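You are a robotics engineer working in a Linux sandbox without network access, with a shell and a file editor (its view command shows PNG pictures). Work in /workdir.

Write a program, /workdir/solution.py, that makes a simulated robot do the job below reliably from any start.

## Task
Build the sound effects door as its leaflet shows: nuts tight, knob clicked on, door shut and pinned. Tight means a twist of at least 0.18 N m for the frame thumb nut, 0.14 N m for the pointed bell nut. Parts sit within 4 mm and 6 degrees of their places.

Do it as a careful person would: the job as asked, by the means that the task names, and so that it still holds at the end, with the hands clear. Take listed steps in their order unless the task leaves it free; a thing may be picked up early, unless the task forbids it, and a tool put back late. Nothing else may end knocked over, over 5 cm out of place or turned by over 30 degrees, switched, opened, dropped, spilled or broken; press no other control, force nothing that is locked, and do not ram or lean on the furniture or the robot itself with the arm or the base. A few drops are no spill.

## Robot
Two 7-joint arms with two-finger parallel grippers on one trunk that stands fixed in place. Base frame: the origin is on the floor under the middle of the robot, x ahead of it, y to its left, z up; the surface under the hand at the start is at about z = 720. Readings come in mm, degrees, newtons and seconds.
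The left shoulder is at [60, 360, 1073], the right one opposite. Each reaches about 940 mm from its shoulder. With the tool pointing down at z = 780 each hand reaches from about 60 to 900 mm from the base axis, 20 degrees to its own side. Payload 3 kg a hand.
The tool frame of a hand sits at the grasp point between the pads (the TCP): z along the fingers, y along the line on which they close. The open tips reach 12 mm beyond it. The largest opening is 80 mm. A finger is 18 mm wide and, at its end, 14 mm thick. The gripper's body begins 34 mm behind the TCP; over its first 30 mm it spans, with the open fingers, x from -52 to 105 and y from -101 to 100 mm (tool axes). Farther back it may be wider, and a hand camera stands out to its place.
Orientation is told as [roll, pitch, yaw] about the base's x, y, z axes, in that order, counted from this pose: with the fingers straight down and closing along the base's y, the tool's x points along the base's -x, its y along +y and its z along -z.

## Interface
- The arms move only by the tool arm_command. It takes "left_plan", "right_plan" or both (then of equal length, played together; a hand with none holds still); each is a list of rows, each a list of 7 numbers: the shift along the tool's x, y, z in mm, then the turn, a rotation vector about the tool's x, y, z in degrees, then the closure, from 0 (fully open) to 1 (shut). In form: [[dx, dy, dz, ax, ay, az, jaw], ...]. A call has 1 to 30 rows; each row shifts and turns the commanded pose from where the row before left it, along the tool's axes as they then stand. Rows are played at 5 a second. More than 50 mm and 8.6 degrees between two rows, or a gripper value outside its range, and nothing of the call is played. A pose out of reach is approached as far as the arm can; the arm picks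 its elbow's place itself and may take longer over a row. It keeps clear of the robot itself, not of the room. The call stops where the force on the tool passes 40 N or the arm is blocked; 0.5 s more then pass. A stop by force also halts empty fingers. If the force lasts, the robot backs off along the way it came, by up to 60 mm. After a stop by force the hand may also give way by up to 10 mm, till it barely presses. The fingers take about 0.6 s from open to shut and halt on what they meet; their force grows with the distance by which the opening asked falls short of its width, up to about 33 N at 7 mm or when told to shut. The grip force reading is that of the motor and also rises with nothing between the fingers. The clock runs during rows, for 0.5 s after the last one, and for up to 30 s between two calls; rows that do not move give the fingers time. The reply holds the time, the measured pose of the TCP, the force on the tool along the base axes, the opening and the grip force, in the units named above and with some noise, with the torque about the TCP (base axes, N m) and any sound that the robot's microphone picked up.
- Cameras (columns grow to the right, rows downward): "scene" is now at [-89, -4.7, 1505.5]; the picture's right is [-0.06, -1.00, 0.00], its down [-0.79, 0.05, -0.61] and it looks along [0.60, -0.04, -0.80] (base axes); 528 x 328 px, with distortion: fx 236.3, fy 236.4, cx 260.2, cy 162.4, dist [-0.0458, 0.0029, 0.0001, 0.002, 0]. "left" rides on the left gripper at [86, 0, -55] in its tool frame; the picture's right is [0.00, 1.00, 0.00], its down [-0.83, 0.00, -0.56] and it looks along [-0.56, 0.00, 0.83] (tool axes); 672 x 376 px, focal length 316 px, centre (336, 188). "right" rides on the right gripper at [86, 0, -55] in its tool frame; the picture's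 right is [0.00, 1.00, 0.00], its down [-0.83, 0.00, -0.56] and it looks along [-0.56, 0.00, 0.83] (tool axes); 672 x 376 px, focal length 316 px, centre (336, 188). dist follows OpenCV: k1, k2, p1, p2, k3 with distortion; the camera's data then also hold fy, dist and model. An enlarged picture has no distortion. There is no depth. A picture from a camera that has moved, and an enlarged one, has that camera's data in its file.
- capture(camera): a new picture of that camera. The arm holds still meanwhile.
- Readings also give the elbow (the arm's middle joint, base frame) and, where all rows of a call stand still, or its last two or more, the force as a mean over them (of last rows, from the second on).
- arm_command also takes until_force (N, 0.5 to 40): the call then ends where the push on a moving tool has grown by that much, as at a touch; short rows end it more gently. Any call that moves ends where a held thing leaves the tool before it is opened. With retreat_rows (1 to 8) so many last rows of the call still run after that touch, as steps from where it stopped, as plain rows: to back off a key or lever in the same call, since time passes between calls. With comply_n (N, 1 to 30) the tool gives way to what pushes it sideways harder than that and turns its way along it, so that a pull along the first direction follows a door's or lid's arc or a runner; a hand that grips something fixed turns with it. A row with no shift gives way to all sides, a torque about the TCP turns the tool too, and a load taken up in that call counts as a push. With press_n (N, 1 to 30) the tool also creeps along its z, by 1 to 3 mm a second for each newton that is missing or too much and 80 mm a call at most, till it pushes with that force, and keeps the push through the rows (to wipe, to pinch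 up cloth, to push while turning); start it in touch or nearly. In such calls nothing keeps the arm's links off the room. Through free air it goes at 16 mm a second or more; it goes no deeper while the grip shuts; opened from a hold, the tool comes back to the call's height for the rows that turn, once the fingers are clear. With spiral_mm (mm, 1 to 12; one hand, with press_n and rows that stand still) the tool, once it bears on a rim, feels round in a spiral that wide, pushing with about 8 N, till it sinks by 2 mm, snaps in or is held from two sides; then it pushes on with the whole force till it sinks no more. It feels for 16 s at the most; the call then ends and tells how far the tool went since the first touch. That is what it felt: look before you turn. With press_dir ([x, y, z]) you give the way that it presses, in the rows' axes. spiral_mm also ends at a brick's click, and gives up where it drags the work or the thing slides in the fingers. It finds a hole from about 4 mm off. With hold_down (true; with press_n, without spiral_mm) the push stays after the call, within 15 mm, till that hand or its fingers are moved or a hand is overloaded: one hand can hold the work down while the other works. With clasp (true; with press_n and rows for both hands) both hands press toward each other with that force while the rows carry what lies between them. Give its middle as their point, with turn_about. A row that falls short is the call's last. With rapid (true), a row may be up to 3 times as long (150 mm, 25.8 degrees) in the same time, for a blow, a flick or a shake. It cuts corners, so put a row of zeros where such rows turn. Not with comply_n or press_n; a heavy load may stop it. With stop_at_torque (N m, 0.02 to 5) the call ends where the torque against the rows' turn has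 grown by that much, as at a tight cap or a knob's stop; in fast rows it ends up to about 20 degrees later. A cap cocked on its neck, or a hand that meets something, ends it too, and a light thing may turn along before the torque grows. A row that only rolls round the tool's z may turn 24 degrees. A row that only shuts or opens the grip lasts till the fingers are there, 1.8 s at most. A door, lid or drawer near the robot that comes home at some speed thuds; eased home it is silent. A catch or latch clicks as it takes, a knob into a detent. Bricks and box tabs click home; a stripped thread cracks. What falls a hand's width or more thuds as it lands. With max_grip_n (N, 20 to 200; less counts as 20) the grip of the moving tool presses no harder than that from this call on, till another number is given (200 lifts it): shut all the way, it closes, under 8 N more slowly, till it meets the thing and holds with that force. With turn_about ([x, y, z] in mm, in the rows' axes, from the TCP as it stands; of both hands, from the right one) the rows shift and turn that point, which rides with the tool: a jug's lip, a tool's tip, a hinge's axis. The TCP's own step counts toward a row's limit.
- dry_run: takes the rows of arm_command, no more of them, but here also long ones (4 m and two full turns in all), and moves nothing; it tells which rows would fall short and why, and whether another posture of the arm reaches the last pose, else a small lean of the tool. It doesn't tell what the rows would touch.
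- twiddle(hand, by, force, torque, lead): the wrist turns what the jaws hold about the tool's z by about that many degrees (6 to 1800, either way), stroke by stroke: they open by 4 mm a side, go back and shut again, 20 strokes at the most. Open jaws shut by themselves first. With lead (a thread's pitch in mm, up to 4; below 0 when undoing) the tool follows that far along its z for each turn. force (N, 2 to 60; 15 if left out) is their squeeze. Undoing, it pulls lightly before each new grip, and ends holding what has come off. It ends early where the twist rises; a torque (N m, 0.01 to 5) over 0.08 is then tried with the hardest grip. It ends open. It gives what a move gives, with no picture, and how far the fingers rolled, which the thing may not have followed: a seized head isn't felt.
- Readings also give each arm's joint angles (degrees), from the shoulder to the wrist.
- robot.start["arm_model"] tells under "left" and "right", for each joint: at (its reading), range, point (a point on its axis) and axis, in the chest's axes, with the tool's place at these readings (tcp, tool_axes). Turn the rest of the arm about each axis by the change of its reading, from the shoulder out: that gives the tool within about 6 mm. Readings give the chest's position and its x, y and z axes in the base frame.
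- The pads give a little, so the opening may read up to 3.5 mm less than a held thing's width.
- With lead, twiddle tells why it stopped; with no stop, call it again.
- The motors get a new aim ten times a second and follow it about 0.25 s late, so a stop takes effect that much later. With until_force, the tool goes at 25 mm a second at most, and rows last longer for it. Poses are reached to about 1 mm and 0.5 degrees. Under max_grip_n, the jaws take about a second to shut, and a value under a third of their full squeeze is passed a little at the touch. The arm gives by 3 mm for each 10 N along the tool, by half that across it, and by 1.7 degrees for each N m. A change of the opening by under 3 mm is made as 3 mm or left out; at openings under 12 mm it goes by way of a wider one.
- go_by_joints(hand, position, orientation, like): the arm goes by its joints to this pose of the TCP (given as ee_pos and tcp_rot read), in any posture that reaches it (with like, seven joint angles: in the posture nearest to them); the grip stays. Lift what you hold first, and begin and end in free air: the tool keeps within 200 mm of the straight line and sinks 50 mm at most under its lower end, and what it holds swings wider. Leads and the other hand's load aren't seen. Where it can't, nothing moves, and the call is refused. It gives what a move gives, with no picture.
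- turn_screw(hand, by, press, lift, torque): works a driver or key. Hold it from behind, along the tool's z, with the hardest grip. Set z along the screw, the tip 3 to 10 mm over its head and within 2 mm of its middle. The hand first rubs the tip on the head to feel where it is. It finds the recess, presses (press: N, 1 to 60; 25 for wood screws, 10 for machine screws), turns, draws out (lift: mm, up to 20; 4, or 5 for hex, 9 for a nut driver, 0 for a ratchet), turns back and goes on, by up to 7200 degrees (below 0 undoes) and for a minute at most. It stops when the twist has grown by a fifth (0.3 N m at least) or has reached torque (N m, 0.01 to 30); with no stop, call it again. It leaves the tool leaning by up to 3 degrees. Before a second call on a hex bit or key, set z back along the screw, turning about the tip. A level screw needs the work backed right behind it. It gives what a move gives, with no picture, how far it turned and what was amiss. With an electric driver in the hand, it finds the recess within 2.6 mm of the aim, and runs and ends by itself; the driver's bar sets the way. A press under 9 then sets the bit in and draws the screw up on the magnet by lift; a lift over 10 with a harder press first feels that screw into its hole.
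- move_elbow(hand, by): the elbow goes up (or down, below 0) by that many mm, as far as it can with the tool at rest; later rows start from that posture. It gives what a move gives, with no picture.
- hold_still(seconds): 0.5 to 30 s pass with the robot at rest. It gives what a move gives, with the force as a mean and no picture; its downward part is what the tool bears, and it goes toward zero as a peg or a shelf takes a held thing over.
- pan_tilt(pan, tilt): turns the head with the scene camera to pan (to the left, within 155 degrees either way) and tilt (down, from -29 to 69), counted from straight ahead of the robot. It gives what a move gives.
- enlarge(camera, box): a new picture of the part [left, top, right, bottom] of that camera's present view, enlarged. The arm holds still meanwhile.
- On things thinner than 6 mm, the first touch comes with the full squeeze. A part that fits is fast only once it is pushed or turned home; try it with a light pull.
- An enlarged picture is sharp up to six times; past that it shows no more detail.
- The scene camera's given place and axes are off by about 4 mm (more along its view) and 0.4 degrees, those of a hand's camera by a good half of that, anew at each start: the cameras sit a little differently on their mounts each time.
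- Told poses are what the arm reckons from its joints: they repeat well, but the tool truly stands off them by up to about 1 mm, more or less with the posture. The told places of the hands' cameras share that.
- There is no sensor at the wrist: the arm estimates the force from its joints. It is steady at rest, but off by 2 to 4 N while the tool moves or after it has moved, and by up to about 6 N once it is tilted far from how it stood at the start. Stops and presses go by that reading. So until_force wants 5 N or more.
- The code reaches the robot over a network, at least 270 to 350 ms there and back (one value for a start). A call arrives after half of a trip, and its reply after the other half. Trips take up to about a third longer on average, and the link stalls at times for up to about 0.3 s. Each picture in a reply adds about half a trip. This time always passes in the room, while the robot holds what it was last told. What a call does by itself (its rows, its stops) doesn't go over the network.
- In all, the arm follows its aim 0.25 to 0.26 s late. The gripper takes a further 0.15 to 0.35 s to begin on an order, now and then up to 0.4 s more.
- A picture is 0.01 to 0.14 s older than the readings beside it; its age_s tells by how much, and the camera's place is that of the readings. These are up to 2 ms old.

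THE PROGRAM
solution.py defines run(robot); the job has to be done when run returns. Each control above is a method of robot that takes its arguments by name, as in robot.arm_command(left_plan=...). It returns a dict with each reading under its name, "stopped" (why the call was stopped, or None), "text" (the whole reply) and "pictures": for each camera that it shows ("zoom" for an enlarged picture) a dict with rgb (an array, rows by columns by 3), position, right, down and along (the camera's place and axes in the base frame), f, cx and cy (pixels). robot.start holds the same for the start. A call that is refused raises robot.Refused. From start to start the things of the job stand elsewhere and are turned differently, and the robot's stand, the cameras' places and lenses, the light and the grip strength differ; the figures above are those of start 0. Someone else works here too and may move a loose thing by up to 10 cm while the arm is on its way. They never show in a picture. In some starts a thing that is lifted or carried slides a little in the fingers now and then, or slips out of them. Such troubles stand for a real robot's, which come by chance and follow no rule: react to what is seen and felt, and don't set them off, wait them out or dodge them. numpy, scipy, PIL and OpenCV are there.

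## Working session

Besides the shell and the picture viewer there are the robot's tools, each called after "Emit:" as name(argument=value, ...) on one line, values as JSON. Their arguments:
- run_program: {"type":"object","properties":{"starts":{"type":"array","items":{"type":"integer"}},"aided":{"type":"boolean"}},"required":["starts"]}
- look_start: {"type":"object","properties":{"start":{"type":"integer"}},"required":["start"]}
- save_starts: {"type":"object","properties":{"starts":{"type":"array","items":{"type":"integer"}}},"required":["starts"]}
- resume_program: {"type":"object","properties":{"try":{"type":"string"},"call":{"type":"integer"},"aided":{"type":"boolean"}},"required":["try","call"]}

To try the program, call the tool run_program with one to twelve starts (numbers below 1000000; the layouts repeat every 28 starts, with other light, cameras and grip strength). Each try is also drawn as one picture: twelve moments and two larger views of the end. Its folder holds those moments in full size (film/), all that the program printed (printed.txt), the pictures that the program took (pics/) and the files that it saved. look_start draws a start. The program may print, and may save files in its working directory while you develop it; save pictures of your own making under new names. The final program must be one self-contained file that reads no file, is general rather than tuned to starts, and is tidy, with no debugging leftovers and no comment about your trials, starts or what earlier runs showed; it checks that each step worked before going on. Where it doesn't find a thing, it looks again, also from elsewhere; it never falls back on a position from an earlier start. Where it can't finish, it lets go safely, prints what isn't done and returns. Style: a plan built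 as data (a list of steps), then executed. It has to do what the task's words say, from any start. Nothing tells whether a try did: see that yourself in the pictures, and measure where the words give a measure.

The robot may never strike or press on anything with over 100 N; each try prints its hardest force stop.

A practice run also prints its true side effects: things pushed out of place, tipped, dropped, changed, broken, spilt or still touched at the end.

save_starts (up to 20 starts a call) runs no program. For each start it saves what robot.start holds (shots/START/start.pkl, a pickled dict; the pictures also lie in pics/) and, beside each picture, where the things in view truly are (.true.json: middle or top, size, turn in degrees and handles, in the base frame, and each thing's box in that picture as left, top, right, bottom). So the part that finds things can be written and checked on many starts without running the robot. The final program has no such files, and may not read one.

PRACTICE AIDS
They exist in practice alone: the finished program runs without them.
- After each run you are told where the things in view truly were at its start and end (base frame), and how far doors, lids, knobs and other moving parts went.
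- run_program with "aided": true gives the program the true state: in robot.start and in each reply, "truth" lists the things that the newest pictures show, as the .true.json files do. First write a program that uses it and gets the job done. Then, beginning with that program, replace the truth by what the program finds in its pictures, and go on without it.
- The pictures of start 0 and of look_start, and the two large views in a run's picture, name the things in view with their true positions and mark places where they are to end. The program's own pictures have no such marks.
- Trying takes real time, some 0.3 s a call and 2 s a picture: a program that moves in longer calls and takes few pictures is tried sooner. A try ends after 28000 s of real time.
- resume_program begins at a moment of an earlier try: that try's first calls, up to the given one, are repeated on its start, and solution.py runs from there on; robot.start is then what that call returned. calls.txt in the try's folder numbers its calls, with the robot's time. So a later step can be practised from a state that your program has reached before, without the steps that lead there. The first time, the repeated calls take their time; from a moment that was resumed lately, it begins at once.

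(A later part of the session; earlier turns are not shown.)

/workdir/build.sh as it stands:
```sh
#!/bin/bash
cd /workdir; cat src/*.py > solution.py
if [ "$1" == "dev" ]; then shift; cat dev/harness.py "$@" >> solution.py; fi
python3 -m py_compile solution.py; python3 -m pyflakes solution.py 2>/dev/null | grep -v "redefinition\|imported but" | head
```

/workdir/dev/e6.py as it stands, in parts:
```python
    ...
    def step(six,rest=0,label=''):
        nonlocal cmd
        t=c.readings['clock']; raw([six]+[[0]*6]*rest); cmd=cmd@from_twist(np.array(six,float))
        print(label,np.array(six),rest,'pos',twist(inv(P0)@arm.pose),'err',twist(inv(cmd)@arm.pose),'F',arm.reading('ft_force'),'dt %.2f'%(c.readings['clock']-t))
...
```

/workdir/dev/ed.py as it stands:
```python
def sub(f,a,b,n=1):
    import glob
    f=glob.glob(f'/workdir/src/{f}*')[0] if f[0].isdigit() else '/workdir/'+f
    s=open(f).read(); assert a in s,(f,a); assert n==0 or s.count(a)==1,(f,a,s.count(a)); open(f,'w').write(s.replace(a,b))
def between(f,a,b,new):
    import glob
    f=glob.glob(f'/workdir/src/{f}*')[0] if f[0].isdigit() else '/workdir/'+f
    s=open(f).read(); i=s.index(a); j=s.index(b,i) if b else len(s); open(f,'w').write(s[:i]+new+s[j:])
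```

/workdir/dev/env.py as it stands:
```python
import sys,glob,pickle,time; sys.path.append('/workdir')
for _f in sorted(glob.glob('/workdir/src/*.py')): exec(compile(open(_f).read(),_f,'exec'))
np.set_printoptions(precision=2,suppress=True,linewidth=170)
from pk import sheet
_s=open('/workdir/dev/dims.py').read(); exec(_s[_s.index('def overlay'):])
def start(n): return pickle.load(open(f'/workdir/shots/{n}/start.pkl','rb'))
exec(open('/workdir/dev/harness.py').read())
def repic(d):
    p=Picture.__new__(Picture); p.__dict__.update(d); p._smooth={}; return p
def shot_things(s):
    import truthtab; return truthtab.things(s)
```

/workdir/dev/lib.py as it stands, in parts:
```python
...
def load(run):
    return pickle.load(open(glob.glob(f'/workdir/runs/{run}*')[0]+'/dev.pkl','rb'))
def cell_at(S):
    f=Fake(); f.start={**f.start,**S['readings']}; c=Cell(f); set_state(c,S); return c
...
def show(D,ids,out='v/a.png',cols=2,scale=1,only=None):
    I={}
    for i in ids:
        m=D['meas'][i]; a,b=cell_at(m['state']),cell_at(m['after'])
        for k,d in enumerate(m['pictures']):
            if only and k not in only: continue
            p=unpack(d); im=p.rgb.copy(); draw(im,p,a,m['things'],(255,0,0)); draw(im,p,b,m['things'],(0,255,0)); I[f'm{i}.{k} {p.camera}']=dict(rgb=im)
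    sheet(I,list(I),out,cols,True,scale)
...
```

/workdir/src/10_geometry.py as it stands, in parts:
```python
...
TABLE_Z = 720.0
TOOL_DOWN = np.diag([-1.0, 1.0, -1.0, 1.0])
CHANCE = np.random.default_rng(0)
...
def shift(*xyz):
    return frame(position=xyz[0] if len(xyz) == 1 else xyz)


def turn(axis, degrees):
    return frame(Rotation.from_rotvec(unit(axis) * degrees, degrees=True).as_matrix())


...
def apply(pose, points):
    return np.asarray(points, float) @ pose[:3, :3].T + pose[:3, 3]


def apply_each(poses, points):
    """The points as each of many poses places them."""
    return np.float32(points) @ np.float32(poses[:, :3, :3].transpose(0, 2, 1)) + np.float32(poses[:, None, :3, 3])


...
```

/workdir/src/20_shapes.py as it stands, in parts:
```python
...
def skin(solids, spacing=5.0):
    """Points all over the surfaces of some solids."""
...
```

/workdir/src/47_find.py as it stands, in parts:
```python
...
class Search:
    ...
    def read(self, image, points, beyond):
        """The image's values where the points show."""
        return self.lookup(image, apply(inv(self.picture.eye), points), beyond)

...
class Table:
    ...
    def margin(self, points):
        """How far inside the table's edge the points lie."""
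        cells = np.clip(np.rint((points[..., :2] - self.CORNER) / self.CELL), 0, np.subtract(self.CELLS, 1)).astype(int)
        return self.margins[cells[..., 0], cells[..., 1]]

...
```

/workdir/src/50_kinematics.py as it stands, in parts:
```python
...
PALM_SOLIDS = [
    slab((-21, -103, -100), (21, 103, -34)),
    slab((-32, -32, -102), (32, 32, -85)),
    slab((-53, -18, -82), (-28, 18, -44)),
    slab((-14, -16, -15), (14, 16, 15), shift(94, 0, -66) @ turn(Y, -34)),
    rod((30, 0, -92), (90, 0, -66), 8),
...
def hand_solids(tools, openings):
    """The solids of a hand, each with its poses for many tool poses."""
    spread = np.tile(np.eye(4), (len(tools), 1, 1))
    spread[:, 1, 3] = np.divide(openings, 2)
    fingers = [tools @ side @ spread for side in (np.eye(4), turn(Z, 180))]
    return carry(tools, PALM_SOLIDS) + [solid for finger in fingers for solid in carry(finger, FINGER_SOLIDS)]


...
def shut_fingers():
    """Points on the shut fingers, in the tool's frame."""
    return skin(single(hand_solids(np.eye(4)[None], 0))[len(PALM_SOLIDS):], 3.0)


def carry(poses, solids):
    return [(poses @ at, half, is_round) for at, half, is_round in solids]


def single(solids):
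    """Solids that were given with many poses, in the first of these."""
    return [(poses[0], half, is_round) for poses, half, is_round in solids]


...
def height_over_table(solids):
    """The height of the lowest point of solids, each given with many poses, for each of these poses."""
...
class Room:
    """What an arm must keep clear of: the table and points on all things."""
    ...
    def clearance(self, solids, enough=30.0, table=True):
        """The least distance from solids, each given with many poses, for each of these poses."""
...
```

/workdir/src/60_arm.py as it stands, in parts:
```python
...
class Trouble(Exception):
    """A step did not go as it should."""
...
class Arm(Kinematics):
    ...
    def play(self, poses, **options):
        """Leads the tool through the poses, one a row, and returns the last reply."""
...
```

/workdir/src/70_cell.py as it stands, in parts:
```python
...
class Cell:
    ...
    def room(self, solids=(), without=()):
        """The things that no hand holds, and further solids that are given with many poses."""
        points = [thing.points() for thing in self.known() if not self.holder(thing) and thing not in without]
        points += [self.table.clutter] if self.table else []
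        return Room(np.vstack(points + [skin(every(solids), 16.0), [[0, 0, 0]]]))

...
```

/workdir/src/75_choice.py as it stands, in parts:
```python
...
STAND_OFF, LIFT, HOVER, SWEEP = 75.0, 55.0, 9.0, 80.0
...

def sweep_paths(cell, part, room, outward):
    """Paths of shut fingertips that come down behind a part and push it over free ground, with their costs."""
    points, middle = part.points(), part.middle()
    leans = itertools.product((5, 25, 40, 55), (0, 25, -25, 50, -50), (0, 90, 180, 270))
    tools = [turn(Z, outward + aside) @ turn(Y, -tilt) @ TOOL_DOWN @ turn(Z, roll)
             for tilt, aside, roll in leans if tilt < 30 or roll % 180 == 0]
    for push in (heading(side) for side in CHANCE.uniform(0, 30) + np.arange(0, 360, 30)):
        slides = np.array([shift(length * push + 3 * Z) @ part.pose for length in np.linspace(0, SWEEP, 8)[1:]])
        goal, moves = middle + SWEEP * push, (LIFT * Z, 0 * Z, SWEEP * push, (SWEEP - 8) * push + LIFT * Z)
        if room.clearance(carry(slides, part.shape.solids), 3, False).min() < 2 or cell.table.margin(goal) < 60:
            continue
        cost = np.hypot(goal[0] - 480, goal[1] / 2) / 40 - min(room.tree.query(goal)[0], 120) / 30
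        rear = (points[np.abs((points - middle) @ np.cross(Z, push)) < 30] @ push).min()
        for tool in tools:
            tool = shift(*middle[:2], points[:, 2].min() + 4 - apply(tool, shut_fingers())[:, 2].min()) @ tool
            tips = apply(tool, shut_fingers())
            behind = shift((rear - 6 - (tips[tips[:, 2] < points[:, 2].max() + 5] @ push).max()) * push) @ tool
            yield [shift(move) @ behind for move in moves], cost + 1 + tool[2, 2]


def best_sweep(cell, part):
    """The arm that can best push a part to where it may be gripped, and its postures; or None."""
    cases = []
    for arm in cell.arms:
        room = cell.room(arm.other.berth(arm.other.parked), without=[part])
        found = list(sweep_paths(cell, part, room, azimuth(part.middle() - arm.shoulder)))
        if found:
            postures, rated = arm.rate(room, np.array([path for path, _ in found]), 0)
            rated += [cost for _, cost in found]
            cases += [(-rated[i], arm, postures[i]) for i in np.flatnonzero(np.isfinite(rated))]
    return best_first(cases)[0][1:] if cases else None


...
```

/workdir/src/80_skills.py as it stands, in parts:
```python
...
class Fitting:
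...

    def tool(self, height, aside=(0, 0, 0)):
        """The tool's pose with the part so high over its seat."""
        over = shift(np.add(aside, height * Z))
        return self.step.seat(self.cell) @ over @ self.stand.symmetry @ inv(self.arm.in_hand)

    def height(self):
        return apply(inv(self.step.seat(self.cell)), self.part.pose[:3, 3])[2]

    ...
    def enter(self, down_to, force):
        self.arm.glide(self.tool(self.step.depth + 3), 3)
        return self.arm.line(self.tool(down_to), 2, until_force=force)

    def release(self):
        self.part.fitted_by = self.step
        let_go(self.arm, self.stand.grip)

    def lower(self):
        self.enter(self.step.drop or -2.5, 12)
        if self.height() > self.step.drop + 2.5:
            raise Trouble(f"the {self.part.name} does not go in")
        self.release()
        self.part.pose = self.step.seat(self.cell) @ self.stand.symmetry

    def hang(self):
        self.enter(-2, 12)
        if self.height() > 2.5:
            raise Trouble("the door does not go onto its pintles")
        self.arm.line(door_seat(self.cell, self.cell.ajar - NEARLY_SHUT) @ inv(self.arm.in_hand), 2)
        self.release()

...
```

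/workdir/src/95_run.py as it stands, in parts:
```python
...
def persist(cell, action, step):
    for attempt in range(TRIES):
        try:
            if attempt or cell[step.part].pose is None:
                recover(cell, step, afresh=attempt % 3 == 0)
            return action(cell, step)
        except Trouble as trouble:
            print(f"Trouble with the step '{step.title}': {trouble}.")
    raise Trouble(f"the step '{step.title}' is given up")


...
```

```bash
cd /workdir; cat dev/lg.py; cat > /tmp/k.py <<'EOF'
exec(open('/workdir/dev/lib.py').read())
D=load('028_start9')
for n,name,kw,r in D['log']:
    if n in (139,140,141,270,271,272,273,304,305,306,307,330,331):
        h='left' if n<200 else 'right'
        tr=[(t['centre'],t['yaw'],t.get('tilt')) for t in r.get('truth') or [] if t['name'] in('latch post','door plinth')] if n>200 else ''
        print(n,name,r.get(h+'_ee_pos'),r.get(h+'_tcp_rot'),r.get(h+'_ft_force'),r.get(h+'_ft_torque'),tr,(r.get('stopped') or '')[105:330])
show(D,[14,18],scale=.6,cols=3)
EOF
python3 /tmp/k.py
```

```text
import pickle,glob,sys
d=pickle.load(open(glob.glob(f'/workdir/runs/{sys.argv[1]}*')[0]+'/dev.pkl','rb'))
lo,hi=int(sys.argv[2]),int(sys.argv[3]) if len(sys.argv)>3 else 10**6
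for n,c,kw,r in d['log']:
    if lo<=n<=hi and c not in('capture','enlarge'):
        for h in 'left','right':
            if h+'_plan' in kw or kw.get('hand')==h:
                print(n,c[:7],h[0],len(kw.get(h+'_plan',[])),r.get('clock'),*[r.get(h+'_'+k) for k in('ee_pos','tcp_rot','grip_width','grip_force','ft_force','ft_torque')],{k:v for k,v in kw.items() if not k.endswith('plan') and k not in('hand','like','position','orientation')} or '')
139 arm_command [888.8, 558.4, 795.4] [-25.0, 0.1, 99.7] [0.2, -0.9, 0.8] [-0.07, 0.12, 0.4]  
140 arm_command [888.3, 559.8, 750.7] [-24.3, 0.2, 99.7] [0.0, -0.8, -0.8] [-0.25, -0.17, 0.22]  now lies on the row's line, as far along as the tool got
141 arm_command [889.7, 567.0, 805.3] [-24.9, -0.2, 99.6] [-0.3, 0.3, -0.9] [-0.07, -0.1, 0.12]  
270 enlarge None None None None [([615.0, 107.0, 740.0], -132.0, 0), ([575.0, 55.0, 882.0], -132.0, 0)] 
271 arm_command [581.8, 49.6, 945.7] [-165.0, 89.7, -27.3] [0.9, -4.0, -0.2] [0.18, 0.0, 0.41] [([615.0, 107.0, 740.0], -132.0, 0), ([576.0, 55.0, 876.0], -132.0, 0)] 
272 arm_command [581.9, 49.9, 921.3] [53.1, 89.6, -168.9] [-0.8, -3.2, -0.5] [0.14, 0.24, 0.42] [([614.0, 107.0, 740.0], -132.0, 0), ([575.0, 55.0, 852.0], -132.0, 0)]  now lies on the row's line, as far along as the tool got
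273 arm_command [581.3, 48.7, 953.8] [-174.8, 89.7, -37.1] [2.4, -4.1, 0.8] [0.25, 0.08, 0.17] [([614.0, 108.0, 740.0], -132.0, 0), ([575.0, 55.0, 884.0], -133.0, 0)] 
304 enlarge None None None None [([614.0, 108.0, 740.0], -132.0, 0), ([574.0, 56.0, 881.0], -132.0, 0)] 
305 arm_command [580.6, 49.6, 946.8] [1.1, 86.7, 138.8] [2.0, -2.2, 0.7] [0.1, 0.01, 0.08] [([614.0, 108.0, 740.0], -132.0, 0), ([575.0, 55.0, 876.0], -133.0, 0)] 
306 arm_command [581.2, 50.5, 940.3] [4.4, 86.7, 142.1] [1.9, -3.3, 2.6] [0.29, 0.15, 0.06] [([614.0, 108.0, 740.0], -132.0, 0), ([575.0, 56.0, 870.0], -133.0, 0)] now lies on the row's line, as far along as the tool got
307 arm_command [580.2, 49.7, 952.9] [-2.5, 86.3, 135.7] [1.7, -3.9, 0.5] [0.28, -0.01, 0.21] [([614.0, 108.0, 740.0], -132.0, 0), ([574.0, 56.0, 883.0], -132.0, 1)] 
330 arm_command [580.3, 50.7, 987.3] [-2.6, 86.8, 135.7] [0.8, -3.8, 1.9] [0.38, -0.01, 0.19] [([614.0, 108.0, 740.0], -132.0, 0), ([575.0, 55.0, 843.0], -132.0, 0)] 
331 arm_command [580.0, 50.5, 985.5] [-3.0, 86.8, 135.3] [1.1, -3.3, 1.3] [0.11, 0.0, 0.05] [([614.0, 108.0, 740.0], -132.0, 0), ([574.0, 56.0, 842.0], -132.0, 0)] 
```

View /workdir/v/a.png

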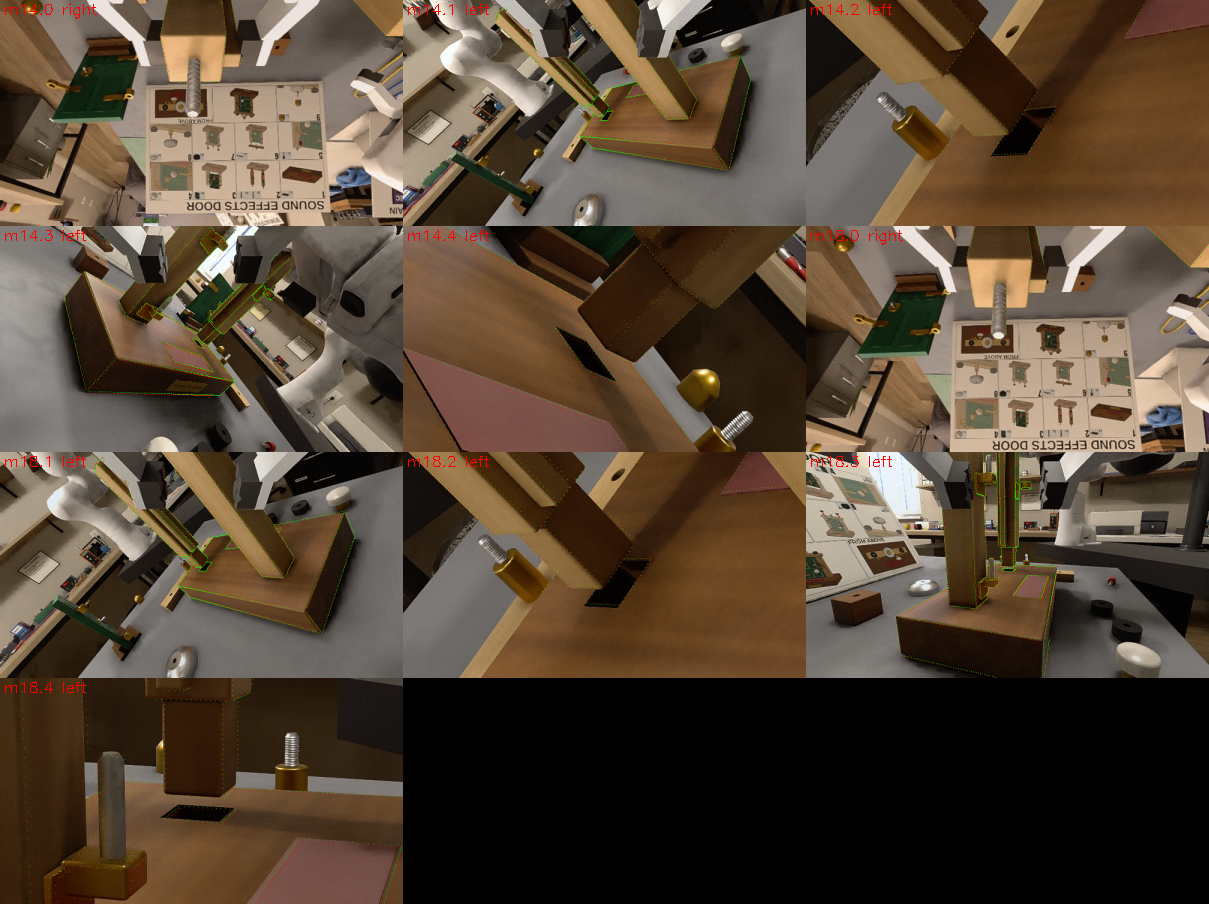

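```bash
cd /workdir; grep -h "Trouble" runs/02[4-8]*/log.txt | sed 's/^\[[0-9]*\] //; s/stopped in row.*hand)//; s/Trouble with the step //' | cut -c1-130 | sort | uniq -c | sort -rn | head -40; for f in runs/02[4-8]*/log.txt; do awk '/^== fit/{p=$3} /height/{if(p=="hinge"||p=="latch"||p=="lintel"||p=="dome")printf "%s:%s ",substr(p,1,2),$2}' $f; done; sed -n '/== fit dome/,$p' runs/028_start9/log.txt | cut -c1-200 | head -32
```

```text
     12 'stand the hinge post in its socket': no way is found to fit the hinge post.
      7 'put the dome on': no way is found to fit the dome.
      6 Trouble with clearing the hands: the latch post is not seen in the right hand.
      5 'click the knob on': the left hand has not got the knob.
      4 'stand the latch post in its socket': the latch post is not seen in the right hand.
      3 'tighten a thumb nut on the hinge post': the first nut is not found.
      3 'stand the hinge post in its socket': the left arm was stopped: the held thing left the tool.
      3 'stand the hinge post in its socket': the hinge post is not where it was.
      3 'pin the door': the pin is not where it was.
      3 'lay the lintel on the posts': the lintel does not go in.
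      2 'tighten a thumb nut on the hinge post': the first nut is not where it was.
      2 'stand the latch post in its socket': the right arm was stopped: : the held thing left the tool; the commanded pose is now the mea
      2 'stand the latch post in its socket': the latch post does not go in.
      2 'stand the hinge post in its socket': no way was found to fit the hinge post.
      2 'put the dome on': the left hand has not got the dome.
      2 'put the dome on': the left arm was stopped: the held thing left the tool.
      1 'tighten the bell nut': the bell nut does not go onto its stud.
      1 'tighten a thumb nut on the latch post': the second nut is not where it was.
      1 'tighten a thumb nut on the latch post': the second nut is not seen in the right hand.
      1 'tighten a thumb nut on the latch post': the second nut is not seen in its place.
      1 'tighten a thumb nut on the latch post': the right arm was stopped: the held thing left the tool.
      1 'tighten a thumb nut on the latch post': the left hand has not got the second nut.
      1 'tighten a thumb nut on the latch post': the left arm was stopped: the held thing left the tool.
      1 'tighten a thumb nut on the hinge post': the right arm was stopped: : the held thing left the tool; the commanded pose is now the 
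      1 'tighten a thumb nut on the hinge post': the first nut is not seen in its place.
      1 'stand the latch post in its socket': the right hand has not got the latch post.
      1 'stand the latch post in its socket': the right arm was stopped: the held thing left the tool.
      1 'stand the latch post in its socket': the latch post is not seen in the left hand.
      1 'stand the hinge post in its socket': the hinge post is not where it should be.
      1 'stand the hinge post in its socket': the hinge post does not go in.
      1 'stand the hinge post in its socket': resumed.
      1 'put the dome on': the right arm was stopped: : the held thing left the tool; the commanded pose is now the measured one.
      1 'put the dome on': the left arm was stopped: : the arm was blocked (forearm on something outside); the commanded pose is now the m
      1 'pin the door': the right arm was stopped: the held thing left the tool.
      1 'pin the door': the left arm was stopped: the held thing left the tool.
      1 'lay the lintel on the posts': the lintel is not where it was.
      1 'lay the lintel on the posts': the lintel is not seen in the left hand.
      1 'click the knob on': the left arm was stopped: the held thing left the tool.
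      1 'click the knob on': the knob is not where it was.
      1 'click the knob on': the knob does not go onto its spindle.
hi:0.0 la:0.4 hi:-0.1 la:0.1 li:0.2 do:0.4 hi:0.3 la:0.2 hi:0.4 la:0.1 hi:0.5 la:23.3 la:0.2 hi:-0.3 la:0.0 li:0.0 do:-0.2 hi:0.0 hi:15.0 hi:0.2 la:0.2 li:0.3 do:-0.3 hi:0.3 la:0.2 li:-0.1 do:-0.7 hi:-0.2 la:0.2 li:0.3 do:0.2 hi:0.7 la:0.2 li:-0.1 do:-0.1 hi:0.2 la:0.3 li:0.3 do:0.2 hi:0.1 la:0.2 li:1.0 hi:0.3 la:0.2 li:28.9 li:29.9 li:29.2 li:0.3 do:0.1 hi:0.2 la:10.6 la:28.7 li:0.2 do:0.0 == fit dome call 579 t=1703 cpu=142
  fetch dome r35 0.6
  [585] m55 r2 dome 0.79 
  [591] m56 r2 dome* 0.90 
  [592] arm_command right F=[-0.4, -0.3, 3.3] z=979.5 w=13.9 stopped=stopped in row 16 (right hand): the held thing left the tool; the commanded pose is now the measured one heard: thud
[592] Trouble with the step 'put the dome on': the right arm was stopped: stopped in row 16 (right hand): the held thing left the tool; the commanded pose is now the measured one.
== recover 592 call 592 t=1740 cpu=145
  [604] m57 s1 plinth 0.99 [-0.1 0.6 -1.0 0.1 0.0 0.1] | door 0.86 [0.5 0.5 -0.1 -0.0 -1.5 -0.0] 
  [614] f6 scene dome 0.97/0.71 [614.5 -113.0 730.0] [615.0, -113.0, 729.0] yaw 161.0 tilt 180
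  [617] f7 right dome 0.93/0.75 [614.4 -113.6 730.3] [615.0, -113.0, 729.0] yaw 161.0 tilt 180
  [620] f8 right dome 0.94/0.72 [617.1 -114.3 731.7] [615.0, -113.0, 729.0] yaw 161.0 tilt 180
  [621] x2 EXAMINE dome 0.95 rest [614.8 -113.3 729.2] up [-0.  0. -1.] | rival 0.50 rest [616.9 -112.5 729.8] up [-0.  0.  1.] | true [615.0, -113.0, 729.0] yaw 161.0 tilt 180 5s
  fetch dome r180>l0 1.7
  [625] m58 r2 dome 0.98 
  [631] m59 r2 dome* 0.91 
  [635] m60 r2 dome* 0.95 
  [640] m61 l2 dome* 0.93 [0.5 1.5 -0.8 0.3 -0.1 -0.0] 
  [648] m62 l2 dome* 0.93 
  [652] m63 l2 dome* 0.90 
  [659] m64 l4 dome* 0.89 
  height 0.0
  [667] m65 l4 dome 0.92 
  seat error [-0.4 0.3 -0.1 0.2 0.2 -0.0] [626.0, 97.0, 957.0] yaw -145.0 tilt 0
== fit bell nut call 668 t=1886 cpu=168
  fetch bell nut r0 0.7
  [673] m66 r2 bell nut 0.99 [-0.8 0.6 0.0 0.0 -0.0 2.1] 
  [679] m67 r2 bell nut* 0.85 
  [683] m68 r2 bell nut* 0.86 
  [690] m69 r4 bell nut* 0.87 
  [692] arm_command right F=[0.2, -0.3, 2.8] z=987.9 w=21.1 stopped=stopped in row 6 (right hand): the force on the tool changed by as much as was asked; the commanded pose now l
  height 6.1
  [696] twiddle right F=[-0.3, 1.2, 2.7] z=986.8 w=34.0 stopped= fingers rolled: 980.0 strokes: 6
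```

```bash
cd /workdir; cat > /tmp/e.py <<'EOF'
exec(open('/workdir/dev/ed.py').read())
between('75','def sweep_paths(','def best_sweep(','''def sweep_paths(cell, part, room, outward):
    """Paths of shut fingertips that come down behind a part and push it over free ground, with their costs."""
    points, middle = part.points(), part.middle()
    low, high = points[:, 2].min(), points[:, 2].max() + 4
    leans = itertools.product((5, 25, 40, 55), (0, 25, -25, 50, -50), (0, 90, 180, 270))
    turns = [turn(Z, outward + aside) @ turn(Y, -tilt) @ TOOL_DOWN @ turn(Z, roll) for tilt, aside, roll in leans]
    tools = np.array([shift(*middle[:2], low + 4 - apply(turned, shut_fingers())[:, 2].min()) @ turned for turned in turns])
    tools = tools[TABLE_Z + height_over_table(carry(tools, PALM_SOLIDS)) > min(high, low + 12)]
    hand = skin(single(hand_solids(np.eye(4)[None], 0)), 4.0)
    for push in (heading(side) for side in CHANCE.uniform(0, 30) + np.arange(0, 360, 30)):
        slides = np.array([shift(length * push + 3 * Z) @ part.pose for length in np.linspace(0, SWEEP, 8)[1:]])
        goal, moves = middle + SWEEP * push, (LIFT * Z, 0 * Z, SWEEP * push, (SWEEP - 8) * push + LIFT * Z)
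        if room.clearance(carry(slides, part.shape.solids), 3, False).min() < 2 or cell.table.margin(goal) < 60:
            continue
        cost = np.hypot(goal[0] - 480, goal[1] / 2) / 40 - min(room.tree.query(goal)[0], 120) / 30
        for tool, touching in zip(tools, apply_each(tools, hand)):
            touching, across = touching[touching[:, 2] < high], np.cross(Z, push)
            ahead = points[np.abs((points - middle) @ across) < np.abs((touching - middle) @ across).max() + 5]
            behind = shift(((ahead @ push).min() - (touching @ push).max() - 6) * push) @ tool
            yield [shift(move) @ behind for move in moves], cost + np.linalg.norm(behind[:2, 3] - middle[:2]) / 50


''')
between('80','    def lower(self):','    def hang(self):','''    def lower(self):
        """Lets a part down into its place, and wiggles it if it binds on the way."""
        self.enter(-2.5, 12)
        if 2.5 < self.height() < self.step.depth - 2:
            heights = np.arange(self.height(), -2.5, -1.0)
            self.arm.play([self.tool(height, spin=0.7 * np.sin(k * np.pi / 3)) for k, height in enumerate(heights)],
                          until_force=24)
        if self.height() > self.step.depth / 2:
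            raise Trouble(f"the {self.part.name} does not go in")
        self.release()
        self.part.pose = self.step.seat(self.cell) @ self.stand.symmetry

''')
sub('80','''    def tool(self, height, aside=(0, 0, 0)):''','''    def tool(self, height, aside=(0, 0, 0), spin=0):''')
sub('80','''over = shift(np.add(aside, height * Z))''','''over = shift(np.add(aside, height * Z)) @ turn(Z, spin)''')
EOF
python3 /tmp/e.py;  cat > /tmp/k.py <<'EOF'
exec(open('/workdir/dev/lib.py').read())
D=load('027_start9'); c=cell_at(D['states']['end']); part=c['hinge post']
for k in range(3):
    t=time.process_time(); r=best_sweep(c,part); arm,J=r; T=arm.tool(J); print('%.1f'%(time.process_time()-t),part.middle(),arm.side,T[1:3,:3,3].round().tolist(),T[0,:3,2].round(2),Room(part.points()).clearance(hand_solids(T[:2],0),30,False))
EOF
python3 /tmp/k.py
```

```text
1.0 [878.17 503.09 735.01] left [[891.0, 569.0, 739.0], [876.0, 490.0, 739.0]] [ 0.42  0.07 -0.91] [30.   8.1]
0.8 [878.17 503.09 735.01] left [[877.0, 575.0, 739.0], [878.0, 495.0, 739.0]] [ 0.42  0.07 -0.91] [30.    8.46]
0.7 [878.17 503.09 735.01] left [[885.0, 573.0, 739.0], [877.0, 493.0, 739.0]] [ 0.42  0.07 -0.91] [30.   8.3]
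```

```bash
cd /workdir; cat > /tmp/e.py <<'EOF'
exec(open('/workdir/dev/ed.py').read())
sub('80','if self.height() > self.step.depth / 2:','if self.height() > 2.5:')
EOF
python3 /tmp/e.py; ./build.sh dev; python3 dev/fake.py 10 | cut -c1-300
```

```text
10 MOVE knob r0 0.3 | MOVE pin r90 2.0 | MOVE secon r14 0.8 | hinge l90@75>r45@153 1.5 113s
```

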